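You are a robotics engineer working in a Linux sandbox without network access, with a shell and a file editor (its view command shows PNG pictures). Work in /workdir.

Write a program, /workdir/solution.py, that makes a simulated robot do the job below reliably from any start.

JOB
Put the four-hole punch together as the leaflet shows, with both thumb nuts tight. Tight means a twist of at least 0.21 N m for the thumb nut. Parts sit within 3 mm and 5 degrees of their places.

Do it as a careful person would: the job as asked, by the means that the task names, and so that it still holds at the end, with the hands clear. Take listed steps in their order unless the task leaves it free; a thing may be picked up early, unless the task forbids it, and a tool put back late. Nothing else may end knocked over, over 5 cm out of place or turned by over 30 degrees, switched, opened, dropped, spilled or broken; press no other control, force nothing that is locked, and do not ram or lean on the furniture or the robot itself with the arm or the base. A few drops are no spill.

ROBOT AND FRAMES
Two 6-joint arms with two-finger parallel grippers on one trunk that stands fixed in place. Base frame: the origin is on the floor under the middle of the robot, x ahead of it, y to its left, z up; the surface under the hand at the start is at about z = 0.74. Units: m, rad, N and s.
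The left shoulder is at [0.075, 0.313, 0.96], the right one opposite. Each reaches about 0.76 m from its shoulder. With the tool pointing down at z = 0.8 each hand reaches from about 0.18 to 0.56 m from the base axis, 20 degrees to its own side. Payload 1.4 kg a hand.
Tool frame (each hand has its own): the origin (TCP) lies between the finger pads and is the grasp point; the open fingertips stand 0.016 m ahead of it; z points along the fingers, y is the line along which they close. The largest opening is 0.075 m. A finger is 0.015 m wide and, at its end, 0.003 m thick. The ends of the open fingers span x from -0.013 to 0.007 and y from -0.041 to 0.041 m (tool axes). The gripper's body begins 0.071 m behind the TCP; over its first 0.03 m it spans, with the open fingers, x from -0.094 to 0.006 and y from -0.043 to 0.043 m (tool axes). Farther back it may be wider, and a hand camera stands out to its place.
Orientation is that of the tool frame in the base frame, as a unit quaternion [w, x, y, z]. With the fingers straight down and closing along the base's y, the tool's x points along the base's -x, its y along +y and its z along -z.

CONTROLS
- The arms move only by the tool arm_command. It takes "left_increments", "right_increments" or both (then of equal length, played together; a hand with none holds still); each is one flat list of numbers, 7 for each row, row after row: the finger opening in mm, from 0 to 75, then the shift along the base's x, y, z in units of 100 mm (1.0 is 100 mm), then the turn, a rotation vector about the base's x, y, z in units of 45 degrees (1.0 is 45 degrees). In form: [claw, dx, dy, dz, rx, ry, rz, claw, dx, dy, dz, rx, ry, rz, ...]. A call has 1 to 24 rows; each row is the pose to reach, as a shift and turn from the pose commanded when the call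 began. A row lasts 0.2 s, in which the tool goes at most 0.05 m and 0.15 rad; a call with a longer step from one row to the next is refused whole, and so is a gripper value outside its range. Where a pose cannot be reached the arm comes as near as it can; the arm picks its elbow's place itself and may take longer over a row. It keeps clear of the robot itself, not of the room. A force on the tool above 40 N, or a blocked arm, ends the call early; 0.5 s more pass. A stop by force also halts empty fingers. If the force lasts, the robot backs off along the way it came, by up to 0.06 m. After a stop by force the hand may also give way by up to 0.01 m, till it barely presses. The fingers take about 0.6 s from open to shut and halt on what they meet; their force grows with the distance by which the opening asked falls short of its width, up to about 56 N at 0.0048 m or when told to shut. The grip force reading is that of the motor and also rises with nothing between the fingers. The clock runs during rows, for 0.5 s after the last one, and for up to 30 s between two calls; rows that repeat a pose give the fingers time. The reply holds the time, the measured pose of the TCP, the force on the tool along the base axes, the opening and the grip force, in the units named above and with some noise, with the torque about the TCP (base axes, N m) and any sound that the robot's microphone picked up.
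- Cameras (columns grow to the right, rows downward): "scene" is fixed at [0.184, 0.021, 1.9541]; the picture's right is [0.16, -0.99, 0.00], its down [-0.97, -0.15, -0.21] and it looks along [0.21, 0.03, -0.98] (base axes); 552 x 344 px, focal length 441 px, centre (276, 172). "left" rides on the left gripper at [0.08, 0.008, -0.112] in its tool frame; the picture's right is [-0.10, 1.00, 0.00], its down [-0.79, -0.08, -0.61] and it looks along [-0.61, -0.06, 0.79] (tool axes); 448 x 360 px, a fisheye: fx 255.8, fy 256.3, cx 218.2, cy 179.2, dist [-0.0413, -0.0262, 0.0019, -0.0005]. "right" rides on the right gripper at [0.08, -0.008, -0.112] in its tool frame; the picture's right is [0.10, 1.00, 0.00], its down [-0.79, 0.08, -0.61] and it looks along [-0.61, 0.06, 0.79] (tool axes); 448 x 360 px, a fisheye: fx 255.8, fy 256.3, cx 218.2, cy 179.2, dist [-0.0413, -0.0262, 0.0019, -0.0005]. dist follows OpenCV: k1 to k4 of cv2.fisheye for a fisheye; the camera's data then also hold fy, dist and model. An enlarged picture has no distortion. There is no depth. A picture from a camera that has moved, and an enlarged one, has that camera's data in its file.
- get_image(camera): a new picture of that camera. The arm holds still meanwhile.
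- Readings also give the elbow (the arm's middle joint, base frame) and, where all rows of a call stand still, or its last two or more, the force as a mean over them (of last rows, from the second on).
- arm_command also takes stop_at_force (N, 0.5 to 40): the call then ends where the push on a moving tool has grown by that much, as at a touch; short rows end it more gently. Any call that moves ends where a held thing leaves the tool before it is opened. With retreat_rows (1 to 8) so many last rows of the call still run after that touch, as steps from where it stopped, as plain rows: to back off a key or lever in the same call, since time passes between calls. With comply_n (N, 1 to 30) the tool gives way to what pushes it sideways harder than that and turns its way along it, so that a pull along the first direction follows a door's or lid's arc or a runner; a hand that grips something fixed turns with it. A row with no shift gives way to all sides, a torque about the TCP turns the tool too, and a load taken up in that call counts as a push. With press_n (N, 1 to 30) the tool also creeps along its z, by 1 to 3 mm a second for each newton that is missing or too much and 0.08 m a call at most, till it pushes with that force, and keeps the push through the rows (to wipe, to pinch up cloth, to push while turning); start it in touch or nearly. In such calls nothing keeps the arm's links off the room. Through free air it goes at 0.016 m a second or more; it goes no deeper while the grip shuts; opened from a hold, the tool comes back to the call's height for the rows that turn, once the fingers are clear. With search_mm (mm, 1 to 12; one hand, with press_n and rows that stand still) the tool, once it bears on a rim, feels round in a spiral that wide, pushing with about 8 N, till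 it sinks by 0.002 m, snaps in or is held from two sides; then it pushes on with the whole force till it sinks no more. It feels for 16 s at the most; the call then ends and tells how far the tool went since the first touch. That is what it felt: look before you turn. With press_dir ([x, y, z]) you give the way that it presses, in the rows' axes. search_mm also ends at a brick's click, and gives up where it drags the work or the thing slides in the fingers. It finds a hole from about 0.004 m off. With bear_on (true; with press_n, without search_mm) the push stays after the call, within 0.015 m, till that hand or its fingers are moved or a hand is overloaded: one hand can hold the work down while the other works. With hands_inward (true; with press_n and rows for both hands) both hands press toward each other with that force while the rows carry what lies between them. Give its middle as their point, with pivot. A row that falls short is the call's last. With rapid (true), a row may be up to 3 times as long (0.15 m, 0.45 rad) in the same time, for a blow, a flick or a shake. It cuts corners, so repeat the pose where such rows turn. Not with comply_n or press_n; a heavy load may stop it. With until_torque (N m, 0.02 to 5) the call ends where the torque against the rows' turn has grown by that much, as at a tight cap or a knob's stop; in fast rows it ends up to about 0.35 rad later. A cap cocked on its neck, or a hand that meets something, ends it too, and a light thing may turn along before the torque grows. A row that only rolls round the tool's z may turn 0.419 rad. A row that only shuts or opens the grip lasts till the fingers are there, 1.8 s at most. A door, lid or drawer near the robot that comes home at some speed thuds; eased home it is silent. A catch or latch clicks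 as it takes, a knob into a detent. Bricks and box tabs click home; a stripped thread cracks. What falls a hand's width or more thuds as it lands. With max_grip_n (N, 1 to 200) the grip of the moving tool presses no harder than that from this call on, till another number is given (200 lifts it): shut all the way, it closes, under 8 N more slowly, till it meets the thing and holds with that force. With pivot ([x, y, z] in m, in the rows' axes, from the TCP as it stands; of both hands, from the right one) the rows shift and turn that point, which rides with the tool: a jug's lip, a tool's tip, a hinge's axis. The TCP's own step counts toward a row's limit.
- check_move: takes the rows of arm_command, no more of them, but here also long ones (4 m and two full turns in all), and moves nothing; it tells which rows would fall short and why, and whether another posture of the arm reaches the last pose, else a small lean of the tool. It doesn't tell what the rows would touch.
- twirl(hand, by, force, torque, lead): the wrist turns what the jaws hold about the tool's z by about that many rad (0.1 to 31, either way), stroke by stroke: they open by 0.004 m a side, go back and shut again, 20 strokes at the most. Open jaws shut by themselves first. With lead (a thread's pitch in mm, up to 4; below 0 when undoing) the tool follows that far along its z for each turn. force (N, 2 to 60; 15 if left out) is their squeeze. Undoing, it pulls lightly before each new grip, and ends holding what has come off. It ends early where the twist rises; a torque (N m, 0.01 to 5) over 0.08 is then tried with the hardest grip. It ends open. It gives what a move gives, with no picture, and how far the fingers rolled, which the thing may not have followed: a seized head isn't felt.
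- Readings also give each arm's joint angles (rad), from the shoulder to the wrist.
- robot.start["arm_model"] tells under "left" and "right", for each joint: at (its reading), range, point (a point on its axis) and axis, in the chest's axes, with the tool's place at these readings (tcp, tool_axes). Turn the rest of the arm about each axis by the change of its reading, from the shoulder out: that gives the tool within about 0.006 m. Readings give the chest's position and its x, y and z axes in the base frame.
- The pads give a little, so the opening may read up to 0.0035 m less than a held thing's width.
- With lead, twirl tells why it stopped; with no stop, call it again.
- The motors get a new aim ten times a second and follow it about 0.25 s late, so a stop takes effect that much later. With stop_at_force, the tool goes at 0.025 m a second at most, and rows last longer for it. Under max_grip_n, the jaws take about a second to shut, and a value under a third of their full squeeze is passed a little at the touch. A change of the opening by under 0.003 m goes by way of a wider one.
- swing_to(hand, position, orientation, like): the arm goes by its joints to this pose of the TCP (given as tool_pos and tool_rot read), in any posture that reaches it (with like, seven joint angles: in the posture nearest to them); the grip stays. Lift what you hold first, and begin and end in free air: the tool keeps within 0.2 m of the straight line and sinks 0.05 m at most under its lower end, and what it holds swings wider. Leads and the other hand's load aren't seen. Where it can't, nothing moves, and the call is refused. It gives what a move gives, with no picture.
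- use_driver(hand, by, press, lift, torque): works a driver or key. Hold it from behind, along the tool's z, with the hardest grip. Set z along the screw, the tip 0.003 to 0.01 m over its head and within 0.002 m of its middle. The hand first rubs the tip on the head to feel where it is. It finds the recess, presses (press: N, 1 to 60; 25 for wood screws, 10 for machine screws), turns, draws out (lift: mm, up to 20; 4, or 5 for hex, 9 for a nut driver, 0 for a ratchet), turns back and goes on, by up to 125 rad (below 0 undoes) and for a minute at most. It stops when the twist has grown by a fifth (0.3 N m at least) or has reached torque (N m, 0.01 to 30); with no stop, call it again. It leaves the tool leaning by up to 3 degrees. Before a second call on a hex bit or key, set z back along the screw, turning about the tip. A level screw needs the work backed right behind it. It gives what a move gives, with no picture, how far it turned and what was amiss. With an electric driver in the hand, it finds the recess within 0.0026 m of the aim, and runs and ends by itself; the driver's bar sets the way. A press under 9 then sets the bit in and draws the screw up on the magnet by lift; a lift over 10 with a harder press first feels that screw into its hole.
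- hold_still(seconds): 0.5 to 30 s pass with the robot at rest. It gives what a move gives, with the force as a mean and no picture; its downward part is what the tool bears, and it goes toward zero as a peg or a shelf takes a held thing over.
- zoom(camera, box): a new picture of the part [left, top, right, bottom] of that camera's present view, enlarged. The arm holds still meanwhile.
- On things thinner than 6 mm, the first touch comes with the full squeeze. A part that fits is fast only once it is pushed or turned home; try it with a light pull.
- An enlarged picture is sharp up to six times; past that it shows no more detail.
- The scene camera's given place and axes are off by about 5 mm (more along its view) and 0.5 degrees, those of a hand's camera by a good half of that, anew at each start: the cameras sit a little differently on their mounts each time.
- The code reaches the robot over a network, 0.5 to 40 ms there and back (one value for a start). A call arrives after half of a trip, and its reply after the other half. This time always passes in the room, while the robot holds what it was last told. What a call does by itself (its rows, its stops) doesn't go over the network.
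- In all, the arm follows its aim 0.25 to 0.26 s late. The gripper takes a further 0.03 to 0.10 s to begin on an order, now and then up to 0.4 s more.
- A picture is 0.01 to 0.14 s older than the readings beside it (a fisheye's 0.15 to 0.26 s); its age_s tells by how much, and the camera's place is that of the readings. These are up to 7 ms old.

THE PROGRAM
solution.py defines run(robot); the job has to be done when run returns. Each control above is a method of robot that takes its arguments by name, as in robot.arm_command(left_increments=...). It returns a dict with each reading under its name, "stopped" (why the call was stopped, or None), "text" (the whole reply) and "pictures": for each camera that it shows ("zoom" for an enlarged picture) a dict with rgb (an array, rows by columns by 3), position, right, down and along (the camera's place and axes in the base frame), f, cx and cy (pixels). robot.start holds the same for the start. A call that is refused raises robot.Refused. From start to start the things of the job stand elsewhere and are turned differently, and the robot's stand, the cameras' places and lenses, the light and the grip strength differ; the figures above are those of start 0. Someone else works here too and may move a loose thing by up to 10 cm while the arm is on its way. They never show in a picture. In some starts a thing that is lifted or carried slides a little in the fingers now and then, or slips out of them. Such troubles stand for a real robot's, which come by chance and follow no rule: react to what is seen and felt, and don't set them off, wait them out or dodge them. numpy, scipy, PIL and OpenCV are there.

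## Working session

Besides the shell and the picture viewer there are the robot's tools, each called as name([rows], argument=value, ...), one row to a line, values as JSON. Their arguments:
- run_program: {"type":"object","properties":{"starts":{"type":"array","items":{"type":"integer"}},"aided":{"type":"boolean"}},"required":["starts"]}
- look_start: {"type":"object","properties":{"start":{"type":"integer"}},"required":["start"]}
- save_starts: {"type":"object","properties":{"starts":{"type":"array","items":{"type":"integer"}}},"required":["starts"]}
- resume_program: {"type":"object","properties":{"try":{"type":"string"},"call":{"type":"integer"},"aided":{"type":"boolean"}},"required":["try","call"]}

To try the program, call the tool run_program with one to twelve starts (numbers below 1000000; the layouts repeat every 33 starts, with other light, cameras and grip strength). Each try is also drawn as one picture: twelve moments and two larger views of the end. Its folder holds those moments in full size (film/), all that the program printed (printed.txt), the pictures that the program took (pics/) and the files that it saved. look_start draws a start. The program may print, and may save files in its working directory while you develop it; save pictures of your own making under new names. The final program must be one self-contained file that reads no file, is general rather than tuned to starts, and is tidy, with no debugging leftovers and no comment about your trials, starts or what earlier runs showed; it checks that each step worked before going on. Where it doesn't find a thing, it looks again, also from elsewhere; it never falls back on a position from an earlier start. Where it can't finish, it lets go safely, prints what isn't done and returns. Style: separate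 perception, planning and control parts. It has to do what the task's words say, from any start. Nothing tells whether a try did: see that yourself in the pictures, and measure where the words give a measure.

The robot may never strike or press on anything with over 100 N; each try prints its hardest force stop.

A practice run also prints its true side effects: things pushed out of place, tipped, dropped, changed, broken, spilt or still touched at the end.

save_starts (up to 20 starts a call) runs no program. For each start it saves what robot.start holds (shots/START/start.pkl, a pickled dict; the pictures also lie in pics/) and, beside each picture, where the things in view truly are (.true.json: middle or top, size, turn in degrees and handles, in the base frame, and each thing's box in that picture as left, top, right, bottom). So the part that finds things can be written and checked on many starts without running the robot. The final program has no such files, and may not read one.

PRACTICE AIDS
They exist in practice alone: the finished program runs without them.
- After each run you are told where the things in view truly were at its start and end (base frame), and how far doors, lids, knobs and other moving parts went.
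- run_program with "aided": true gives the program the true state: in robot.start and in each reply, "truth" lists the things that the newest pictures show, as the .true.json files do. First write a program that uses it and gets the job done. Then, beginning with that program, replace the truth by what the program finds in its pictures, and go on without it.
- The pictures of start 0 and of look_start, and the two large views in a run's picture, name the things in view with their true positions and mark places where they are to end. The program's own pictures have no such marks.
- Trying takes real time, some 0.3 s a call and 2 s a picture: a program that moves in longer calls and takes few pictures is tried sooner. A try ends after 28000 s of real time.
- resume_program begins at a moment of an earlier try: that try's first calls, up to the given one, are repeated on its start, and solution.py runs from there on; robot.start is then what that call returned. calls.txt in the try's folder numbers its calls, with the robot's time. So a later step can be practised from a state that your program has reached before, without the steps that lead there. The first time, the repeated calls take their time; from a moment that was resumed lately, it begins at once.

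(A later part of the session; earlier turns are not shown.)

```bash
cd /workdir && awk '$1>=425 && $1<=800' runs/044_start38/log.txt | cut -c1-220 | head -190; ls runs/044_start38 runs/044_start38/dbg | head -30
```

```text
  426   26  306   settled [ 0.8  8.6 -1.7 -1.4 -0.6 11.7]
  428   26  307   gap [0.8 0.8] [ 3.4  2.6  2.4 -1.8  0.9  0.7] [-1.2, -0.3, 1.8]
  432   26  311  ref 0.79 794 [-1.3 -5.9 -0.6  1.2 -1.3 -0.7]
  434   26  313  ref 0.76 684 [  3.6 -11.3  -1.1   5.8   1.1  -1.8]
  434   27  313  seat wide 0.61 -> 0.63 [-7.9 -0.3 -0.   0.1 -0.3  1.3] [-17.4  -0.7  -0.3   0.1  -0.6   1.4]
  434   27  313  done die 39 2 0.61 [-7.9 -0.3 -0.   0.1 -0.3  1.3] True no truth
  434   27  313 SEATED die
  434   27  313 PICK die left [668.7  84.  749.1] tilt 0 cost 8.5 pitch 45 elbow 0.72 final
  446   29  321 blob 0.45 [700.  28.  12.] 2 -- die t0 79 c0.13 e0.39 | die t180 13 c0.03 e0.34 | die t13 -72 c0.14 e0.40
  446   29  321 blob 0.38 [658.  58.  50.] 2 -- die t0 -154 c-0.09 e0.14 | die t180 -211 c-0.08 e0.09
  446   29  321 blob 0.38 [658.  61.  50.] 2 -- die t0 -150 c-0.09 e0.14 | die t180 -213 c-0.08 e0.09
  446   30  321 blob 0.31 [688.  40.   6.] 2 -- die t0 91 c0.14 e0.41 | die t180 30 c0.04 e0.39 | die t22 -65 c0.12 e0.42
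  446   30  321 blob 0.27 [643.  70.  61.] 2 -- die t180 -188 c-0.03 e0.01 | die t0 -222 c-0.10 e0.04
  446   30  321 blob 0.27 [646.  70.  61.] 2 -- die t180 -190 c-0.03 e0.01 | die t0 -214 c-0.10 e0.05
  446   30  321 blob 0.26 [721. -98.  61.] 2 -- die t0 -60 c-0.00 e0.24 | die t180 -61 c-0.01 e0.24
  446   30  321 blob 0.23 [ 769. -164.   50.] 2 -- die t180 -9 c0.00 e0.16 | die t0 -9 c0.00 e0.15
  446   30  321 blob 0.22 [ 802. -209.   43.] 2 -- die t0 -64 c-0.00 e0.03 | die t180 -84 c-0.00 e0.03
  446   30  321 SETBACK the die has gone from its place
  485   31  373 blob 0.63 [682.  43.  31.] 3 -- die t0 75 c0.16 e0.39 | die t180 11 c-0.02 e0.38
  485   32  373 blob 0.61 [691.  34.  23.] 3 -- die t0 90 c0.13 e0.43 | die t180 82 c0.07 e0.43 | die t20 -60 c0.19 e0.40
  485   35  373 blob 0.51 [523. 295.  12.] 4 -- die t0 21 c0.01 e0.38 | die t17 0 c0.01 e0.37 | die t19 -6 c0.01 e0.35
  485   37  373 blob 0.51 [442. 295.  12.] 4 -- die t0 19 c0.01 e0.40 | die t13 -11 c0.01 e0.35 | die t51 -14 c0.01 e0.33
  485   37  373 blob 0.50 [430. 232.  12.] 4 -- 
  485   37  373 blob 0.49 [ 463. -131.   23.] 2 -- die t0 96 c0.37 e0.09 | die t180 64 c0.31 e0.20
  485   39  373 blob 0.49 [499. 112.  12.] 4 -- die t180 39 c0.13 e0.29 | die t95 39 c0.16 e0.34 | die t107 21 c0.17 e0.26
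  485   39  373 blob 0.48 [502. 133.   6.] 4 -- 
  485   39  373 blob 0.44 [511. 190.   6.] 4 -- die t0 9 c0.12 e0.14 | die t180 -42 c0.10 e0.09
  485   39  373 blob 0.42 [664.  55.  50.] 3 -- die t0 -172 c-0.08 e0.12 | die t180 -190 c-0.07 e0.13
  485   39  373 blob 0.42 [493.  13.   6.] 3 -- die t0 13 c0.14 e0.10 | die t180 -28 c0.14 e0.07
  485   41  373 blob 0.38 [364. 295.  12.] 4 -- die t52 21 c0.01 e0.43 | die t0 18 c0.01 e0.40 | die t49 16 c0.01 e0.42
  485   41  373 blob 0.38 [454. 313.  61.] 4 -- die t0 -58 c0.00 e0.07
  485   41  373 blob 0.37 [484. -62.   6.] 3 -- 
  485   42  373 blob 0.36 [ 448. -119.   43.] 2 -- die t0 26 c0.28 e0.15
  485   42  373 blob 0.34 [475. 286.  43.] 4 -- die t0 -142 c0.00 e0.04
  485   42  373 blob 0.34 [400.  88.   6.] 3 -- 
  485   42  373 blob 0.33 [487. -29.   6.] 3 -- 
  485   42  373 blob 0.32 [415. 217.  43.] 4 -- 
  485   42  373 blob 0.31 [433. 343.  31.] 4 -- die t0 -178 c-0.06 e0.07 | die t180 -232 c-0.06 e0.04
  485   42  373 blob 0.30 [ 394. -125.   23.] 3 -- die t0 -102 c0.07 e0.11 | die t180 -122 c0.08 e0.13
  485   42  373 blob 0.29 [ 424. -128.   23.] 2 -- die t0 0 c0.10 e0.08 | die t180 -72 c0.08 e0.08
  485   42  373 blob 0.28 [445. 166.  43.] 4 -- die t0 -147 c0.00 e0.08
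  485   42  373 blob 0.28 [388. -56.  12.] 3 -- 
  485   42  373 blob 0.28 [472.  16.  31.] 3 -- die t0 -102 c0.12 e0.08 | die t180 -126 c0.13 e0.09
  485   42  373 blob 0.27 [424.  97.  50.] 4 -- 
  485   42  373 blob 0.27 [424. 100.  50.] 4 -- 
  485   43  373 blob 0.27 [442. 133.  43.] 4 -- die t0 -123 c0.05 e0.13
  485   43  373 blob 0.27 [409. 121.  61.] 3 -- 
  485   43  373 blob 0.27 [436.  85.  43.] 3 -- die t0 -170 c0.00 e0.06
  485   43  373 blob 0.27 [436.  88.  43.] 4 -- die t0 -161 c0.00 e0.07
  485   43  373 blob 0.27 [436.  91.  43.] 4 -- die t0 -158 c0.00 e0.07
  485   43  373 blob 0.27 [412. 319.  61.] 3 -- 
  485   43  373 blob 0.27 [478. -92.  17.] 2 -- 
  485   43  373 blob 0.26 [403. 286.  61.] 4 -- die t0 -150 c0.00 e0.04
  485   43  373 blob 0.26 [244.  16.  17.] 2 -- die t0 169 c0.80 e0.12 | die t180 70 c0.75 e0.15
  485   43  373 blob 0.26 [397.  34.   6.] 3 -- 
  532   46  423 blob 0.65 [700.  28.  12.] 4 OK die t0 156 c0.27 e0.44 | die t180 129 c0.14 e0.45 | die t12 9 c0.27 e0.44
  532   46  423 found die [696.   27.8 748.5] tilt 0 no truth
  539   46  424 PICK die left [696.   27.8 748.5] tilt 0 cost -12.6 pitch 50 elbow 0.53 rake
  551   47  429   close 2 t1 394 c0.56 e0.67 fit 0.88
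  551   47  429  delta [-3.8 13.4 -0.   0.5 -2.1 -0.4] no truth
  559   47  432  down [ -2.5 -11.2  -0.7   2.2  -1.4   6.4] [-0.4, 0.5, 0.7] press 0.0
  564   47  433  raked [-44.3   7.8  -0. ] [-11.7 -22.    6.4   3.8  -2.5   6.3] [2.4, -0.1, -0.6]
  570   48  439 blob 0.36 [640.  34.  12.] 2 OK die t0 132 c0.30 e0.41 | die t180 73 c0.26 e0.35 | die t31 35 c0.39 e0.45
  570   48  439  around [-26.    7.9   5.4] tilt 0 no truth
  570   48  439 PICK die left [632.2  40.3 753.5] tilt 0 cost 6.8 pitch 38 elbow 0.58 final
  578   49  443   close 2 t91 135 c0.23 e0.59 fit 0.80
  578   49  443   close 2 t91 126 c0.23 e0.58 fit 0.84
  578   49  443   close 2 t0 92 c0.20 e0.39 fit 0.31
  578   49  443   close 2 t110 91 c0.26 e0.37 fit 0.33
  578   49  443  delta [ -856.2 -1330.4    -0.6    16.6     2.4     1.4] no truth
  578   49  443 SETBACK the die lies differently
  586   50  446 PICK die left [641.7  47.4 749.2] tilt 91 cost -17.7 pitch 35 elbow 0.65 rake
  594   51  450   close 2 t91 339 c0.62 e0.63 fit 0.71
  594   51  450   close 2 t91 335 c0.62 e0.63 fit 0.72
  594   51  450  delta [-0.2 -0.5 -4.7 -0.   1.4 -0.9] no truth
  603   51  453  down [ 0.8  3.9  1.5 -0.7  0.1 -1. ] [-1.5, 1.1, 0.1] press 0.0
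  608   51  454  raked [-42.3  15.4  -0. ] [ -7.2 -19.7   3.1   2.4  -1.    2.1] [1.7, -0.7, 0.0]
  614   52  460 blob 0.47 [505. 160.  17.] 2 -- 
  614   52  460 blob 0.46 [487.   4.   6.] 2 -- 
  614   52  460 blob 0.46 [499. 124.   6.] 2 -- 
  614   52  460 blob 0.46 [493.  52.  12.] 2 -- 
  614   52  460 blob 0.45 [496.  82.  12.] 2 -- 
  614   52  460 blob 0.44 [490.  34.   6.] 2 -- 
  614   53  460 PICK die left [605.1  62.1 749.2] tilt 91 cost 17.7 pitch 31 elbow 0.79 relay
  623   53  464   close 2 t92 149 c0.27 e0.56 fit 0.86
  623   54  464   close 2 t91 218 c0.24 e0.58 fit 0.91
  623   54  464   close 2 t91 214 c0.23 e0.58 fit 0.93
  623   55  464   close 2 t0 120 c0.23 e0.40 fit 0.33
  623   55  464   close 2 t90 104 c0.26 e0.39 fit 0.53
  623   55  464  delta [  -1.    -6.2 -197.5   -9.3    5.    -0.8] no truth
  632   55  467  closed 0.0164 52.8 miss [-2.  -1.6 -1.2  1.3 -0.5  0.3]
  634   55  469  held [-8.9  0.  18.2] [-0.7 16.9 -4.4 -0.9 -0.1  1.8] 0.95 no truth
  637   55  471  held [-9.9 -0.2 19.9] [-0.4 10.4 -2.3  0.4  0.  -0.3] 0.92 no truth
  651   55  478 PICK die right [320.  -40.  749.1] tilt 90 cost 10.5 pitch 30 elbow 1.22 relay
  660   56  483   close 2 t88 416 c0.69 e0.74 fit 0.83
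  660   56  483  delta [17.4 10.   4.9 -4.6  4.   1.5] no truth
  667   56  486  closed 0.0167 53.3 miss [ 6.7 -3.7  5.6  0.5  1.3 -0.6]
  669   56  488  held [ 5.8 -0.  17.5] [  1.7  11.3 -12.1   1.6  -0.3  -0.9] 0.95 no truth
  674   56  489   reply arm_command ['stopped in row 19 (right hand): the held thing left the tool; the commanded pose is now the measured one']
  674   56  489 SETBACK the right arm was stopped: stopped in row 19 (right hand): the held thing left the tool; the commanded pose is now the measured one
  674   56  489  lost at [311.  205.9 779.7] from [315.4 -36.  750.8] opening 0.0
  685   56  494 DESYNC [ 3.   2.2  0.8  0.1  1.1 -1.1] [-1.4  0.3  1.1  1.5  0.   0. ] [-1.4  0.3  1.1  1.5  0.   0. ]
  686   56  495 PICK die left [311.  205.9 748.5] tilt 0 cost 1.7 pitch 0 elbow 1.92 final
  696   57  503 blob 0.62 [304. 160.  12.] 2 OK die t0 229 c0.39 e0.50 | die t180 153 c0.31 e0.42 | die t27 108 c0.43 e0.54
  696   57  503  around [ -9.6 -41.4  -0.1] tilt 0 no truth
  696   57  503 SETBACK the die lies differently
  700   57  506 PICK die left [301.4 164.5 748.5] tilt 0 cost 1.7 pitch 0 elbow 1.99 final
  705   57  510   close 2 t0 216 c0.47 e0.44 fit 0.33
  705   59  510   close 2 t95 232 c0.52 e0.51 fit 0.37
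  705   59  510   close 2 t0 212 c0.46 e0.43 fit 0.40
  705   59  510   close 2 t180 195 c0.46 e0.43 fit 0.29
  705   59  510   close 2 t93 144 c0.57 e0.40 fit 0.28
  705   59  510   close 2 t23 106 c0.55 e0.50 fit 0.34
  705   59  510   close 2 t98 93 c0.62 e0.40 fit 0.36
  705   59  510   close 2 t54 90 c0.48 e0.48 fit 0.41
  705   59  510   close 1 t0 208 c0.46 e0.46 fit 0.32
  705   60  510   close 1 t92 248 c0.55 e0.52 fit 0.50
  705   60  510   close 1 t93 247 c0.61 e0.52 fit 0.34
  705   60  510   close 1 t0 208 c0.45 e0.43 fit 0.33
  705   60  510   close 1 t180 195 c0.50 e0.41 fit 0.23
  705   60  510   close 1 t93 166 c0.61 e0.39 fit 0.31
  705   60  510   close 1 t20 118 c0.49 e0.51 fit 0.43
  705   60  510   close 1 t24 101 c0.55 e0.49 fit 0.42
  711   60  514 blob 0.67 [304. 157.   6.] 2 OK die t0 253 c0.48 e0.50 | die t88 239 c0.66 e0.48 | die t180 219 c0.49 e0.44
  711   60  514  around [ 6.7 -4.1 -0.1] tilt 0 no truth
  711   60  514 SETBACK the die lies differently
  716   60  517 PICK die left [308.2 160.4 748.5] tilt 0 cost 1.7 pitch 0 elbow 1.95 final
  730   62  524  closed 0.0001 40.6 miss [ 3.   0.5 -0.4  1.6 -0.8  3.6]
  730   62  524 SETBACK the fingers missed the die
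  764   63  576 blob 0.61 [502. 220.  23.] 4 -- die t0 -98 c0.10 e0.12 | die t180 -149 c0.11 e0.12
  764   63  576 blob 0.58 [493. 226.  12.] 4 -- 
  764   64  576 blob 0.48 [271. 163.  17.] 4 OK die t0 223 c0.49 e0.44 | die t180 185 c0.31 e0.45 | die t54 95 c0.55 e0.44
  764   64  576 found die [268.3 162.1 748.8] tilt 0 no truth
  764   64  576 PICK die left [268.3 162.1 748.8] tilt 0 cost 1.8 pitch 0 elbow 2.00 final
  770   64  580   close 2 t0 207 c0.53 e0.40 fit 0.33
  770   65  580   close 2 t88 317 c0.58 e0.61 fit 0.69
  770   65  580   close 2 t88 298 c0.56 e0.61 fit 0.74
  770   65  580  delta [ 679.3 1390.4    1.3   -6.4    4.3   12.1] no truth
  770   65  580 SETBACK the die lies differently
  780   66  584 PICK die right [269.6 162.7 752.6] tilt 89 cost 10.4 pitch 38 elbow 1.21 relay
  788   66  589   close 2 t90 367 c0.70 e0.65 fit 0.83
  788   66  589  delta [16.  32.9  1.1  1.5  3.3 -1.1] no truth
  795   66  592   reply arm_command ['heard: thud']
  795   66  592  closed 0.0001 37.7 miss [-13.1  -0.8   0.6  -2.   -1.7  -1.2]
  795   66  592 SETBACK the fingers missed the die
  797   66  593   reply arm_command ['heard: thud, thud, thud']
runs/044_start38:
calls.txt
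dbg
film
film.png
log.txt
pics
printed.txt
solution.py

runs/044_start38/dbg:
0001_bar.jpg
0002_pre.jpg
0003_held.jpg
0004_held.jpg
0005_ref.jpg
0006_ref.jpg
0007_ref.jpg
0008_done.jpg
0009_ref.jpg
0010_done.jpg
0011_pre.jpg
0012_held.jpg
0013_held.jpg
0014_ref.jpg
0015_held.jpg
0016_ref.jpg
0017_held.jpg
0018_ref.jpg
0019_held.jpg
```

```bash
cd /workdir && ls runs/044_start38/dbg | sed -n 40,75p | tr '\n' ' '; cat dev/sheet.py; sed -n 585,595p runs/044_start38/calls.txt | cut -c1-400
```

```text
0044_pre.jpg 0046_pre.jpg 0047_pre.jpg 0049_pre.jpg 0050_held.jpg 0051_held.jpg 0052_pre.jpg 0053_held.jpg 0054_pre.jpg 0056_pre.jpg 0058_pre.jpg 0060_pre.jpg 0061_pre.jpg 0066_pre.jpg 0069_pre.jpg 0075_pre.jpg 0077_pre.jpg 0080_pre.jpg 0082_pre.jpg 0088_pre.jpg around0041.pkl around0045.pkl around0048.pkl around0055.pkl around0057.pkl around0067.pkl around0070.pkl around0078.pkl around0081.pkl around0083.pkl around0089.pkl ck_end.pkl ck_survey.pkl done0008.pkl done0010.pkl done0032.pkl import sys,glob
from PIL import Image, ImageDraw
def sheet(fs,out,cols=3,scale=1.0):
    ims=[Image.open(f).convert('RGB') for f in fs]
    w=int(max(i.width for i in ims)*scale); h=int(max(i.height for i in ims)*scale)
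    rows=(len(ims)+cols-1)//cols
    W=Image.new('RGB',(w*cols,h*rows))
    for i,(im,f) in enumerate(zip(ims,fs)):
        if scale!=1: im=im.resize((int(im.width*scale),int(im.height*scale)),Image.LANCZOS)
        ImageDraw.Draw(im).text((3,3),f.split('/')[-1][:-4],fill=(255,0,255))
        W.paste(im,(w*(i%cols),h*(i//cols)))
    W.save(out)
if __name__=='__main__':
    out=sys.argv[1]; cols=int(sys.argv[2]); scale=float(sys.argv[3])
    sheet(sys.argv[4:],out,cols,scale)
585 785.4 s arm_command
586 786.5 s arm_command
587 786.5 s zoom
588 788.3 s arm_command
589 788.3 s zoom
590 793.0 s arm_command
591 794.5 s arm_command
592 795.4 s arm_command
593 796.8 s arm_command
594 797.7 s arm_command
595 800.2 s arm_command
```

```bash
cd /workdir && cat src/f_plan.py src/y_job.py src/z_run.py
```

```text
from e_scene import *  #DBG


# =============================================================================
# Planning: room for the hand, grasps, moves and routes
# =============================================================================

OPEN = 75 * MM
HOVER = 45 * MM
HAND_OUTLINE = np.vstack([Gripper.finger_skin(OPEN)[::3], Gripper.BODY.skin[::5], Gripper.BODY.pieces[0]])


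def trunk_gap(read):
    """How far the open hand stays in front of the trunk at each tool pose, as the robot reckons it."""
    flat = read.reshape(-1, 4, 4)
    gaps = np.full(len(flat), 1.0)
    near = np.flatnonzero(flat[:, 0, 3] < 0.4)
    x, y, z = np.moveaxis(flat[near, :3, :3] @ HAND_OUTLINE.T + flat[near, :3, 3:], 1, 0)
    (_, front), (_, side), (bottom, top) = TRUNK.shape.boxes[0]
    level = (np.abs(y) < side + 12 * MM) & (z > TABLE + bottom - 12 * MM) & (z < TABLE + top + 12 * MM)
    gaps[near] = np.where(level, x - front, 1.0).min(1)
    return gaps.reshape(read.shape[:-2])


def above(tools, height):
    """Tool poses raised by a height; fingertips that are close to the trunk also move away from it."""
    short = TRUNK.shape.boxes[0, 0, 1] + 35 * MM - tools[..., 0, :] @ np.r_[Gripper.TIP, 1]
    return shift(np.multiply.outer(np.clip(short, 0, 0.6 * height), [1, 0, 0]) + height * UP) @ tools


def strain(model, tools):
    """A cost for how near each tool pose takes the arm to its limits, and the hand to the trunk.

    The limits hold both for the posture that is commanded and for the one that the arm truly takes.
    """
    kinematics, posture, true = model.kinematics, model.posture(tools), model.kinematics.backward(tools)
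    spare = np.minimum(kinematics.spare(posture) - 0.03, kinematics.spare(true) + 0.01)
    spare[..., 2] = np.minimum(spare[..., 2], (posture[..., 2] - kinematics.LEAST_ELBOW + 0.04) / 3)
    costs = np.where((spare > 0).all(-1), (0.1 / np.maximum(spare, 0.004)).sum(-1) ** 1.5 / 3, np.inf)
    beyond_reach = np.linalg.norm((kinematics.forward(true) - tools)[..., :3, 3], axis=-1)
    costs += np.interp(true[..., 2], [0, 0.3, 0.5], [10, 2, 0]) + 2 * beyond_reach / MM
    return costs + np.interp(trunk_gap(kinematics.forward(posture)) / MM, [4, 12, 22], [20, 4, 0], left=np.inf)


def ill_luck(model, tools):
    """A cost for tool poses that are like those at which this arm has failed."""
    costs = np.zeros(len(tools))
    for failed in model.failures:
        twists = twist_between(failed, tools) / np.repeat([0.5, 30 * MM], 3)
        costs += 5 * np.exp(-np.square(twists).sum(1))
    return costs


def rate(model, relief, tools, kind):
    """The cost of gripping or letting go of a part at each tool pose; infinite where that can't be done."""
    flat = tools.reshape(-1, 4, 4)
    costs = np.full(len(flat), np.inf)
    some = np.flatnonzero(flat[:, 2, 2] < -0.15)
    if len(some):
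        costs[some] = strain(model, flat[some]) + 0.3 * strain(model, above(flat[some], HOVER))
    some = np.flatnonzero(np.isfinite(costs))
    for first in range(0, len(some), 300):
        batch = some[first:first + 300]
        room = relief.room(model, flat[batch], kind.width + 4 * MM)
        costs[batch] += np.interp(room / MM, [0, 2, 4, 6, 10], [12, 4, 1.5, 0.6, 0], left=np.inf)
        costs[batch] += 6 * relief.blocks_view(model, flat[batch], HOVER) + ill_luck(model, flat[batch])
        costs[batch] += 0.3 * strain(model, above(flat[batch], 1.5 * HOVER)).clip(0, 20)
    return costs.reshape(tools.shape[:-2])


def awkwardness(tools, ratings, kind):
    """A cost for fitting a part with a leaning hand, and for having little room to turn a nut."""
    lean = angle_between(tools[..., :3, 2], -UP)
    if kind is not NUT:
        return (lean / 0.3) ** 2
    share = np.isfinite(ratings).mean(1, keepdims=True)
    return np.where(lean < 0.7, (lean / 0.1) ** 2 + 30 * (lean > 0.3) + 40 * (0.55 - share).clip(0), np.inf)


def opening_for(model, relief, tool, kind):
    """An opening that shares the room at a tool pose between the fingers' insides and outsides."""
    return min(OPEN, kind.width + 5 * MM + max(0, relief.room(model, tool[None], kind.width + 4 * MM)[0]))


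@cache
def symmetries(kind):
    """The motions that leave a part looking the same."""
    middle = shift(kind.shape.middle)
    if not kind.small:
        return middle @ pose(about(2, np.pi * np.arange(1 + kind.reversible))) @ inverse(middle)
    spins = pose(about(2, np.radians(np.arange(0, 360, 12))))
    flip = middle @ pose(about(0, np.pi)) @ inverse(middle)
    return np.concatenate([spins, flip @ spins]) if kind.reversible else spins


SLANT_STEP = np.radians(7.5)


@cache
def grasps(kind):
    """Tool poses in a part's frame, in the order of their slant about the closing line, and a cost for each.

    One slant is the steepest at which the camera clears the table beside a low part.
    A pin whose head hides its shank from the hand's camera doesn't show how it leans.
    """
    count = 7 if not kind.small else 12 if kind.reversible else 24
    steps = np.arange(-count, count + 1)
    slants = np.where((np.abs(steps) == 7) & (kind is not PIN), np.radians(48.5) * np.sign(steps), steps * SLANT_STEP)
    poses, costs = [], []
    offsets = [0] if kind.small else np.array([0, -15, 15, -30, 30]) * MM
    for yaw, offset in itertools.product([0] if kind.small else [0, np.pi], offsets):
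        for slant in slants:
            rotation = tool_rotation(yaw, slant)
            sine, cosine = abs(np.sin(slant)), abs(np.cos(slant))
            pad = 16 * MM - (5.5 - 6.5 * cosine) / sine * MM if kind.small and sine > 0.75 else 9 * MM
            corners = (np.array([(-7 * MM, 0, 16 * MM - pad), (6 * MM, 0, 16 * MM - pad)]) @ rotation.T)[:, 2]
            upright = abs(slant) < np.pi / 2 + 0.01
            height = kind.grip - corners.min() if upright else kind.shape.height - 2.5 * MM - corners.max()
            poses.append(pose(rotation, [offset, kind.shape.middle[1], height]) @ shift([0, 0, -pad]))
            end_on = kind is PIN and angle_between(carry(poses[-1], Gripper.EYE) - kind.grip * UP, UP) < 0.27
            costs.append(min(slant ** 2, 1.5) + (offset / (12 * MM)) ** 2 + 25 * end_on)
    return np.array(poses), np.array(costs)


@dataclass
class Station:
    """A pose at which a part is taken up or put down, and by how much it may lean when let go."""

    place: np.ndarray
    slack: float = 0.0
    final: bool = False


@dataclass
class Move:
    """One arm takes a part up at a tool pose and brings it to a station."""

    model: ArmModel
    tool: np.ndarray
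    station: Station
    cost: float


@dataclass
class Stroke:
    """One arm draws a part along with its fingertips, from a tool pose, by a way and with a downward push."""

    model: ArmModel
    tool: np.ndarray
    way: np.ndarray
    press: float
    cost: float


class Planner:
    """Finds the cheapest way to bring a part to one of its places, by way of the table if need be."""

    RELAY_COST = 5.0

    def __init__(self, models, thing, others, bare):
        self.models, self.thing, self.kind = models, thing, thing.kind
        self.relief = Relief(others)
        self.bare = bare
        self.grasps, self.grasp_costs = grasps(self.kind)
        self._ratings = {}
        self.start = Station(thing.place)

    def tools(self, station):
        return station.place @ symmetries(self.kind)[:, None] @ self.grasps

    def ratings(self, station):
        """The cost for each arm, symmetry and grasp at a station."""
        key = station.place.tobytes()
        if key not in self._ratings:
            tools = self.tools(station)
            self._ratings[key] = np.array([rate(model, self.relief, tools, self.kind) for model in self.models])
            if station.final:
                self._ratings[key] = 2 * self._ratings[key] + awkwardness(tools, self._ratings[key], self.kind)
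        return self._ratings[key]

    def taking(self, station):
        return self.ratings(station).min(1) + self.grasp_costs

    def leaving(self, station):
        costs = self.ratings(station).min(1)
        steps = np.arange(-int(station.slack / SLANT_STEP), int(station.slack / SLANT_STEP) + 1)
        return ndimage.grey_erosion(costs, structure=-2.0 * steps[None] ** 2, mode="nearest")

    def free_spots(self, radius, most):
        """Well spread points on the bare table, around the middle, with that much free room."""
        chart = self.relief.chart
        taken = (self.relief.layers[0].reshape(chart.shape) > TABLE + MM) | ~self.bare
        room = cv2.distanceTransform(np.uint8(~taken), cv2.DIST_L2, 3).ravel() * chart.cell
        cells = np.flatnonzero(room > radius)
        points = chart.point(cells)
        merit = np.minimum(room[cells], radius + 30 * MM) - 0.12 * np.linalg.norm(points - [0.35, 0], axis=1)
        spots = []
        while len(spots) < most and np.isfinite(merit).any():
            spots.append(points[merit.argmax()])
            merit[np.linalg.norm(points - spots[-1], axis=1) < 70 * MM] = -np.inf
        return spots

    def standing_relays(self):
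        slack = {PIN: 0, SPRING: SLANT_STEP}.get(self.kind, 2 * SLANT_STEP)
        return [Station(on_table(*spot, 0), slack + 1e-6) for spot in self.free_spots(35 * MM, 24)]

    def lying_relays(self):
        lean = pose(about(1, np.radians(82 if self.kind is PIN else 90))) @ shift(-self.kind.shape.middle)
        lean = raised(lean, -carry(lean, self.kind.shape.corners)[:, 2].min())
        return [Station(on_table(*spot, yaw) @ lean, 3 * SLANT_STEP + 1e-6)
                for spot in self.free_spots(55 * MM, 6) for yaw in np.arange(6) * np.pi / 3]

    def bar_relays(self):
        places = on_table(*grid(np.arange(0.24, 0.6, 0.015), np.arange(-0.3, 0.31, 0.03),
                                np.radians(np.arange(0, 180 if self.kind.reversible else 360, 15))).T)
        skin = self.kind.shape.skin[self.kind.shape.skin[:, 2] == 0]
        places = places[self.relief.depths(places, skin)[4] < MM]
        ends = self.relief.chart.pixels(rotate(places[:, None], self.kind.shape.bounds) + places[:, None, :3, 3])
        ends = np.clip(ends.round().astype(int), 0, np.array(self.bare.shape[::-1]) - 1)
        places = places[self.bare[ends[..., 1], ends[..., 0]].all(1)]
        return [Station(place) for place in places[::1 + len(places) // 120]]

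    def cheapest(self, goals, relays):
        start, stations = self.start, relays + goals
        taking = np.array([self.taking(station) for station in [start] + relays])
        leaving = np.array([self.leaving(station) for station in stations])
        moves = (taking[:, None] + leaving[None]).min((2, 3))
        to_go = np.r_[np.full(len(relays), np.inf), np.zeros(len(goals))]
        for _ in range(3):
            to_go[:len(relays)] = (moves[1:] + to_go).min(1) + self.RELAY_COST * (3 if self.kind is PIN else 1)
        best = (moves[0] + to_go).argmin()
        arm, grasp = np.unravel_index((taking[0] + leaving[best]).argmin(), leaving[best].shape)
        tool = self.tools(start)[self.ratings(start)[arm, :, grasp].argmin(), grasp]
        return Move(self.models[arm], tool, stations[best], moves[0, best] + to_go[best])

    def first_move(self, goals):
        """The first move on the cheapest way to a goal; None if there is no way."""
        relays = []
        move = self.cheapest(goals, relays)
        for more, tolerable in self.relay_choices():
            if move.cost > tolerable and np.isfinite(self.taking(self.start)).any():
                relays += more()
                move = self.cheapest(goals, relays)
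        return move if np.isfinite(move.cost) else None

    def relay_choices(self):
        """Ways to put the part down in between, each with the cost from which it is worth a thought."""
        return ((self.standing_relays, 12), (self.lying_relays, 40)) if self.kind.small else ((self.bar_relays, 14),)

    def way_out(self, model, held):
        """The handiest station on the table for a part that is held at a pose in the tool frame."""
        for more, _ in self.relay_choices():
            stations = more()
            costs = [setting_down(model, self.relief, held, station)[0] + 0.1 * rank * self.kind.small
                     for rank, station in enumerate(stations)]
            if np.isfinite(costs).any():
                return stations[np.argmin(costs)]
        return None

    def rakes(self, yaw):
        """Tool poses from which the shut fingertips draw the part away from a yaw, with a push and a cost for each.

        The tips either reach behind the part, or press into a hole in its top.
        """
        middle, corners, ahead = self.thing.middle, self.thing.corners, about(2, yaw)[:, 0]
        pitches, rolls = np.radians(grid(np.r_[0:50:5, 50:66:2.5], [-90, -70, -60, -45, 0, 45, 60, 70, 90])).T
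        rotations = tool_rotation(yaw, pitches) @ about(2, rolls)
        fingers = rotate(rotations[:, None], Gripper.finger_skin(0))
        lowest = fingers[..., 2:] < fingers[..., 2:].min(1, keepdims=True) + 0.1 * MM
        tips = (fingers * lowest).sum(1) / lowest.sum(1)
        holes = np.r_[middle[:2], corners[:, 2].max()][None] if self.kind.small else carry(
            self.thing.place, grid(np.multiply(HOLES[1:3], MM), [0], self.kind.shape.boxes[0, 2, 1:]))
        sunk = min(9 * MM, holes[0, 2] - corners[:, 2].min() - 3.5 * MM)
        beyond = ((corners - middle) @ ahead).max() + 5 * MM + sunk * np.tan(pitches)
        points = [np.r_[middle[:2], holes[0, 2] - sunk] + np.outer(beyond, ahead) - tips]
        points += [hole - 2 * MM * UP + 1.5 * MM * ahead - tips for hole in holes]
        hole_is_up = len(self.kind.shape.rims) and abs(self.thing.place[2, 2]) > 0.9
        in_hole = np.repeat(np.arange(len(points)) > 0, len(pitches))
        costs = np.tile(pitches + (pitches / 0.55) ** 4, len(points)) + (2 if hole_is_up else 12) * in_hole
        costs += 6 * in_hole * np.tile(np.abs(np.abs(rolls) - 1.15), len(points))
        return pose(np.concatenate([rotations] * len(points)), np.vstack(points)), 2.0 * in_hole, costs

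    def raking(self):
        """A stroke that draws a part which no grasp reaches to a better place; a bar is drawn across its length."""
        if self.taking(self.start).min() < 5:
            return None
        strokes = []
        across = yaw_of(self.thing.place) + np.array([-1, 1]) * np.pi / 2
        for yaw, model in itertools.product(np.radians(np.arange(0, 360, 10)) if self.kind.small else across, self.models):
            ways = np.outer([-45 * MM, -32 * MM, -20 * MM], about(2, yaw)[:, 0])
            ways = ways[self.relief.depths(shift(ways) @ self.start.place, self.kind.shape.skin)[0] < 3 * MM]
            if not len(ways):
                continue
            way, (tools, pushes, costs) = ways[0], self.rakes(yaw)
            costs = costs + strain(model, tools) + strain(model, shift(way) @ tools) + ill_luck(model, tools)
            for part in (0, 0.5, 1) if np.isfinite(costs.min()) else ():
                costs[self.relief.room(model, shift(part * way) @ tools, 0) < 2 * MM] = np.inf
            if np.isfinite(costs.min()):
                to_go = min(self.taking(Station(shift(way) @ self.start.place)).min(), 60) - 500 * np.linalg.norm(way)
                best = costs.argmin()
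                strokes.append(Stroke(model, tools[best], way, pushes[best], costs[best] + to_go))
        return min(strokes, key=lambda stroke: stroke.cost, default=None)


def setting_down(model, relief, held, station):
    """The cost and the best tool pose for putting a part, held at a pose in the tool frame, down at a station."""
    steps = np.arange(-int(station.slack / 0.04), int(station.slack / 0.04) + 1) * 0.04
    hinge = unit(held.place[1, :3])
    leans = pose(turn(np.outer(steps, hinge)))
    places = station.place @ symmetries(held.kind)[:, None] @ leans
    lowest = (places[..., 2, :3] @ held.shape.corners.T).min(-1) + places[..., 2, 3]
    places = raised(places, carry(station.place, held.shape.corners)[:, 2].min() - lowest)
    tools = places @ inverse(held.place)
    costs = rate(model, relief, raised(tools, 5 * MM), held.kind) + 2 * (steps / SLANT_STEP) ** 2
    return costs.min(), tools.reshape(-1, 4, 4)[costs.argmin()]


def roomiest(model, relief, tools, load):
    """Of some tool poses, the first that has the most room for the arm, the hand and its load."""
    hand = relief.room(model, tools, load.kind.width)
    touching = relief.depths(raised(tools @ load.place, 8 * MM), load.shape.skin)[2] > 0
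    costs = np.minimum(strain(model, tools), 50) + 100 * touching + 100 * (hand < 0) + 300 * (6 * MM - hand).clip(0)
    return tools[(costs + 0.5 * np.arange(len(tools))).argmin()]


def spun(tool, point, angles):
    """A pose turned about the upright through a point."""
    return shift(point) @ pose(about(2, angles)) @ shift(-point) @ tool


def widest_stroke(model, relief, tool, point, opening):
    """The first and last angle of the longest clockwise turn that the hand can make about a point.

    More strain is put up with where that turn would be short.
    """
    angles, first, last = np.radians(np.arange(360, -360, -5)), 0.0, 0.0
    tools = spun(tool, point, angles)
    costs = np.where(relief.room(model, tools, opening) >= 0, strain(model, tools), np.inf)
    for tolerable in (4, 12):
        runs, count = ndimage.label(costs < costs.min() + tolerable)
        if count and first - last < np.pi:
            first, last = angles[runs == 1 + np.bincount(runs)[1:].argmax()][[0, -1]]
    return first, last


def lookout(model, relief, now, part, across, seen_from):
    """The cost and the best tool pose for a look at a part: from a new side, and if it can be, across the punch."""
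    standoff = 55 * MM + part.shape.height / 2 if part.kind.small else 0.13
    rotations = tool_rotation(*grid(np.radians(np.arange(0, 360, 10)), np.radians([-10, 0, 10, 20, 30, 40])).T)
    tools = pose(rotations, part.middle) @ shift([0, 0, -standoff])
    rays = unit(part.middle - (tools @ model.mount)[:, :3, 3])
    costs = strain(model, tools) + 0.7 * np.abs(model.posture(tools) - model.posture(now)).max(1)
    costs += (3 if part.kind.small else 6) * (0.8 - np.abs(rays @ across)).clip(0)
    for eye in seen_from:
        costs += 100 * (0.5 - angle_between(rays, part.middle - eye)).clip(0)
    costs[relief.room(model, tools, OPEN) < 10 * MM] = np.inf
    return costs.min(), tools[costs.argmin()]


def route(model, relief, start, end, points):
    """A dense path that takes the points, given in the tool frame, up over everything and down again."""
    first, last = model.kinematics.allowed(model.posture(np.array([start, end])))
    parts = np.linspace(0, 1, 50)[:, None]
    middle = (first + last) / 2
    tucked = np.r_[middle[0], 0.55, 1.25, 0.9, 0, middle[5]]
    options = []
    for pull in (0, 0.5, 1):
        path = model.from_posture(first + parts * (last - first) + pull * np.sin(np.pi * parts) * (tucked - middle))
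        lowest = (path[:, 2, :3] @ points.T).min(1) + path[:, 2, 3]
        need = np.maximum(relief.depths(path, points)[-1] + 22 * MM, TABLE + 70 * MM - lowest).clip(0)
        lift = ndimage.uniform_filter1d(ndimage.maximum_filter1d(need, 15), 9)
        path = raised(path, lift)
        options.append((lift.max() + 0.04 * pull + 0.02 * np.isinf(strain(model, path)).sum(), len(options), path))
    path = min(options)[2]
    return np.concatenate([line(start, path[0]), path, line(path[-1], end)])


def line(start, end):
    return twisted(start, np.linspace(0, 1, 11)[1:, None] * twist_between(start, end))
from j_nuts import *  #DBG


# =============================================================================
# The job: the leaflet's steps
# =============================================================================

class Job:
    """Works through the steps, and tries again after a setback."""

    MOST_MOVES, MOST_SECONDS = 30, 4200
    # Where a part of one kind doesn't fit, those of another kind are looked at again.
    RESTS_ON = {BED: DIE, GUIDE: COLLAR, PIN: SPRING, HANDLE: PIN}

    def __init__(self, scene):
        self.scene = scene
        self.handling = None
        self.tried = set()

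    def part_on(self, step, spot):
        seat = step.seat(self.scene.base.place, spot)
        return next((thing for thing in self.scene.punch[1:] if np.allclose(thing.place, seat, atol=MM)), None)

    def seats(self, step):
        """The free seats of a step, by their spots."""
        return {spot: step.seat(self.scene.base.place, spot) for spot in step.spots if not self.part_on(step, spot)}

    def open_steps(self):
        return [step for step in STEPS if self.seats(step)]

    def choose(self, step, goals):
        """The loose part that is the easiest to bring to a goal, and its first move or stroke.

        A part that lies loose on the punch comes first, as it may be in the way of the others.
        """
        scene = self.scene
        loose = [thing for thing in scene.all(step.kind) if not thing.seated]
        for thing in loose:
            scene.bed_down(thing)
        planners = [Planner([arm.model for arm in scene.arms], thing, scene.besides(thing), scene.bare)
                    for thing in loose]
        choices = [(planner.first_move(goals), planner.thing) for planner in planners]
        if not any(move for move, _ in choices):
            choices = [(planner.raking(), planner.thing) for planner in planners]
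        if not any(move for move, _ in choices):
            raise Missing(f"no {step.kind.name} is within reach", *[planner.thing for planner in planners])
        return min((choice for choice in choices if choice[0]),
                   key=lambda choice: (not scene.base.floors_under(choice[1].middle, 0), choice[0].cost))

    def fit(self, step, spot):
        """Fit the held part and look at it; should it slip, it may still have dropped into its seat."""
        handling = self.handling
        fitting = (Screwing if step.kind is NUT else Fitting)(handling, step, spot)
        self.tried.add((step, spot))
        try:
            fitting.fit()
        except Setback:
            if handling.holding or handling.held is None or step.kind is NUT:
                raise
            if np.linalg.norm((handling.carried.middle - fitting.seat[:3, 3])[:2]) > 15 * MM:
                raise
            handling.give_up()
        self.handling = None
        self.confirm(fitting, fitting.view_from_here())

    def confirm(self, checking, views):
        """Count a part as seated if pictures show it so, and follow the punch if they show that it has shifted."""
        scene, thing = self.scene, checking.thing
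        thing.seated = False
        checking.check(views)
        if np.linalg.norm((checking.punch.bounds - as_one(scene.punch).bounds)[:, :2], axis=1).max() > 12 * MM:
            log('PUNCH MOVED', twist_between(scene.base.place, checking.punch.place) * 1e3)  #DBG
            scene.move_punch(checking.punch.place)
        thing.place, thing.seated = checking.step.seat(scene.base.place, checking.spot), True
        print(f"At {scene.time:.0f} s: a {thing.kind.name} is seen on its seat.")

    def inspect(self, thing, step, spot):
        """Look at a seat and its part with the arm that gets there best."""
        checking = min((Checking(self.scene, arm, thing, step, spot) for arm in self.scene.arms),
                       key=lambda checking: checking.next_lookout([])[0])
        self.scene.clear_for(checking.arm.model)
        self.confirm(checking, [])

    def loose_over(self, step, spot):
        """A part of a step's kind that is thought to lie at a seat without sitting in it."""
        seated = Thing(step.kind, step.seat(self.scene.base.place, spot))
        return next((thing for thing in self.scene.all(step.kind)
                     if not thing.seated and np.linalg.norm((thing.middle - seated.middle)[:2]) < 15 * MM), None)

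    def review(self, step):
        """Look again at the parts that those of a step are to rest on, where these don't hide them."""
        for earlier in STEPS:
            for spot in earlier.spots if earlier.kind is self.RESTS_ON.get(step.kind) else ():
                thing = self.part_on(earlier, spot)
                if thing and not (spot in step.spots and (self.part_on(step, spot) or self.loose_over(step, spot))):
                    self.inspect(thing, earlier, spot)

    def search_seats(self, step):
        """Look again at the seats that were tried: a part that is missing, or thought to lie loose, may sit there."""
        for spot, seat in self.seats(step).items():
            loose = self.loose_over(step, spot)
            if (step, spot) in self.tried and (loose or step.kind in self.scene.missing()):
                thing = loose or Thing(step.kind, seat)
                self.scene.things = self.scene.besides(thing) + [thing]
                try:
                    self.inspect(thing, step, spot)
                except Setback as setback:
                    log('  search_seats', setback.args[0])  #DBG
                    if isinstance(setback, (Missing, Misfit)) and not loose:
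                        self.scene.things.remove(thing)

    def move_one(self, step):
        """Bring one part nearer to a free seat; True if it now sits there."""
        goals = {spot: Station(seat, final=True) for spot, seat in self.seats(step).items()}
        move, thing = self.choose(step, list(goals.values()))
        arm = self.scene.clear_for(move.model)
        log('PICK', step.kind.name, arm.side, thing.middle * 1e3, 'tilt %.0f' % np.degrees(thing.tilt), 'cost %.1f' % move.cost, 'pitch %.0f' % np.degrees(angle_between(move.tool[:3, 2], -UP)), 'elbow %.2f' % arm.model.posture(move.tool)[2], 'rake' if isinstance(move, Stroke) else 'final' if move.station.final else 'relay')  #DBG
        self.handling = Handling(self.scene, arm, thing)
        arm.model.failures.append(move.tool)
        if isinstance(move, Stroke):
            self.handling.rake(move)
        elif self.handling.take(move.tool):
            arm.model.failures.pop()
            if move.station.final:
                self.fit(step, next(spot for spot, goal in goals.items() if goal is move.station))
                log('SEATED', step.kind.name)  #DBG
            else:
                self.handling.put_aside(move.station)
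        else:
            spot = STUDS[int(carry(inverse(self.scene.base.place), thing.middle)[0] > 0)]
            if spot not in goals:
                raise Missing("a thumb nut that was taken to be loose is screwed on", thing)
            self.fit(step, spot)
        self.handling = None
        return thing.seated

    def empty_hand(self):
        if self.handling:
            self.handling.give_up()
            self.handling = None

    def recover(self, setback):
        """Empty the hand after a setback, and look for what has gone."""
        self.empty_hand()
        step = self.open_steps()[0]
        if isinstance(setback, Missing):
            self.scene.search(step.kind, setback.args[1:])
            self.search_seats(step)
        if isinstance(setback, Misfit):
            self.scene.find_punch()
            self.search_seats(step)
            self.review(step)

    def assemble(self):
        setback, moves = None, 0
        while self.open_steps():
            try:
                if setback:
                    self.recover(setback)
                setback = None
                moves = 0 if not self.open_steps() or self.move_one(self.open_steps()[0]) else moves + 1
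            except Setback as trouble:
                log('SETBACK', trouble.args[0])  #DBG
                print(f"At {self.scene.time:.0f} s: {trouble.args[0]}.")
                setback, moves = trouble, moves + 1
            if moves > (self.MOST_MOVES if self.scene.time < self.MOST_SECONDS else 3):
                raise Unfinished(setback.args[0] if setback else "a part can't be brought to its seat")

    def stand_clear(self):
        """Put down whatever is held, and take both hands away from the punch."""
        for action in [self.empty_hand] * 2 + [lambda arm=arm: arm.park(Relief(self.scene.things))
                                               for arm in self.scene.arms]:
            try:
                action()
            except (Setback, Unfinished) as trouble:
                print(f"While standing clear: {trouble.args[0]}.")
def run(robot):
    scene = Scene([Arm(robot, side) for side in ("left", "right")])
    robot, scene = begin(robot); log('start', which_start(robot) if robot.truth else '?')  #DBG
    job = Job(scene)
    try:
        scene.survey()
        checkpoint('survey', scene)  #DBG
        job.assemble()
    except (Setback, Unfinished) as trouble:
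        log('FAILED', trouble.args[0])  #DBG
        left = ", ".join(step.kind.name for step in (job.open_steps() if scene.all(BASE) else STEPS))
        print(f"Not finished: {trouble.args[0]}. Still to be fitted: {left}.")
    else:
        print("The punch is put together, and both thumb nuts are tight.")
    for remark in scene.remarks:
        print(f"In doubt: {remark}.")
    job.stand_clear()
    log('END', 'peak', peak()); checkpoint('end', scene)  #DBG
```

```bash
cd /workdir && mkdir -p /tmp/w && python3 dev/sheet.py /tmp/w/s.png 2 0.6 runs/044_start38/dbg/00{54,56,58,60,61}_pre.jpg runs/044_start38/dbg/0040_pre.jpg; ls runs/044_start38/dbg | sed -n 30,42p | tr '\n' ' '; awk '$1>=138 && $1<=290' runs/044_start38/log.txt | grep -v blob | cut -c1-180 | head -80
```

```text
0031_ref.jpg 0032_done.jpg 0033_pre.jpg 0034_held.jpg 0035_held.jpg 0036_ref.jpg 0037_ref.jpg 0038_ref.jpg 0039_done.jpg 0040_pre.jpg 0044_pre.jpg 0046_pre.jpg 0047_pre.jpg   140   21  138  ref 0.77 693 [ 9.2 -5.4  3.8 -0.1  2.1  0.4]
  140   21  138  seat wide 0.52 -> 0.52 [ 7.9 11.   0.  -0.1 -0.3  0.4] [ 8.9 10.3  0.  -0.1 -0.3  0.4]
  140   21  138  done die 10 3 0.52 [ 7.9 11.   0.  -0.1 -0.3  0.4] True no truth
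  140   21  138 SEATED die
  140   21  138 PICK die left [490.9 573.7 751.1] tilt 0 cost 1.9 pitch 0 elbow 0.78 final
  149   21  142   close 2 t0 408 c0.78 e0.63 fit 0.91
  149   21  142  delta [ 0.5  7.3  0.   1.   1.2 -3.9] no truth
  156   21  145  closed 0.0169 53.1 miss [ 2.1 -2.4  0.1  0.6 -0.2  2.5]
  158   22  147  held [-0.3  0.  15. ] [-3.5 12.5  0.2  0.5 -0.2 -2.3] 0.97 no truth
  163   22  149  held [ 0.  -0.2 12.8] [-2.1  6.3  0.2  0.2  0.  -0. ] 0.92 no truth
  163   22  150  ref 0.99 428 [ 3.5  1.7 -1.8 -0.8 -2.6  1.4]
  166   22  152   gap [6.3 6.3] [ -0.2   3.6  -3.  -11.5  -4.6   6.3] [-0.7, -0.4, 1.9]
  168   22  153   sound [-0.7 -0.7] ray [ 28.7  46.6 -83.7] slide [-0.1 -0.2]
  172   22  154   settled [ 1.4 -0.3 -1.2  0.3 -0.  12.5]
  174   22  155   gap [4.7 4.7] [-3.9  2.7 -1.4  0.2 -0.   4.7] [-1.6, 0.7, 2.1]
  186   22  158   gap [4.6 4.6] [-1.4 -1.   3.2  0.5 -1.   4.6] [-1.1, 0.0, 5.6]
  188   22  160  held [ 0.2 -0.2 12.7] [-1.4 -0.8  0.1  0.1  0.1 -0.2] 0.93 no truth
  188   22  161  ref 1.00 399 [0.3 2.2 1.7 0.4 1.  1.2]
  191   22  163   gap [6. 6.] [ -2.6   0.4  -1.4 -11.8  -3.8   6. ] [0.2, 0.6, 4.5]
  192   22  164   sound [-1. -1.] ray [ 28.7  46.6 -83.7] slide [-0.1 -0.1]
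  196   22  165   settled [ 7.9  0.2 -2.8  1.8  2.6 10.6]
  198   22  166   gap [6.6 6.6] [-6.5 -0.5 -1.5  2.8  0.1  6.6] [-0.1, 0.6, 4.3]
  210   22  169   gap [4.7 4.7] [-4.7 10.2  1.3 -1.7 -0.5  4.7] [1.3, 0.6, 4.4]
  212   22  171  held [ 0.3 -0.1 12.5] [-0.5  2.9  0.   0.1  0.  -0.1] 0.92 no truth
  212   22  172  ref 1.00 403 [ 1.   1.2 -1.9  0.2 -0.2  0.8]
  215   22  174   gap [6.1 6.1] [ -3.4   8.9   3.  -12.6  -4.5   6.1] [1.1, -0.3, 3.7]
  217   22  175   sound [-0.9 -0.9] ray [ 28.8  46.8 -83.6] slide [-0.1 -0.2]
  221   22  176   settled [ 8.5 -1.2  1.7 -1.4  2.  10.7]
  222   22  177   gap [4.9 4.9] [-5.8 -2.   1.3 -2.  -0.1  4.9] [-1.4, 1.1, 4.9]
  235   22  180   gap [4.9 4.9] [-2.9  3.1 -4.1 -1.  -0.2  4.9] [4.5, -1.7, 3.9]
  236   22  182  held [ 0.4 -0.  12.4] [-0.5  2.1  0.  -0.   0.   0.2] 0.95 no truth
  236   22  183  ref 1.00 397 [-0.3  0.4  1.   0.3  0.3  1.3]
  240   22  185   gap [5.4 5.4] [ -0.4   7.2   1.4 -12.3  -5.    5.4] [-0.7, -0.3, 3.4]
  241   22  186   sound [-1.6 -1.6] ray [ 29.   47.  -83.3] slide [0. 0.]
  246   22  187   settled [ 2.6 -2.2 -1.2 -1.7  0.6 11.9]
  247   22  188   gap [5.2 5.2] [-2.8 -3.6 -1.3 -2.5  0.1  5.2] [-1.5, 0.9, 4.6]
  259   22  191   gap [4.7 4.7] [-3.5  3.5  1.3 -0.2  1.   4.7] [-4.5, 1.7, 5.1]
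  261   22  193  held [ 0.4 -0.  12.5] [-0.5 -1.1  0.   0.1  0.  -0.1] 0.91 no truth
  261   22  194  ref 1.00 403 [-0.2  0.6  1.1 -0.1  0.4  1. ]
  264   22  196   gap [6.5 6.5] [ -4.4   6.4   3.  -11.9  -4.7   6.4] [-2.6, 1.7, 3.4]
  266   22  197   sound [-0.5 -0.5] ray [ 28.9  46.7 -83.6] slide [-0.2 -0.2]
  270   22  198   settled [-1.5  1.3  1.4  4.  -1.  13.1]
  272   22  199   gap [6.5 6.5] [ 0.3  0.3  1.4  3.4 -0.   6.5] [-0.3, 0.2, 3.8]
  284   22  202   gap [6.6 6.6] [-15.4  -6.7  -3.5   6.3  -7.1   6.5] [-2.5, 0.2, 2.5]
  285   22  203 SETBACK the die doesn't go into its seat
  288   22  205  held [ 0.4  0.  12.4] [ 1.4 -3.5 -0.1 -0.3 -0.1  0.3] 0.96 no truth
```

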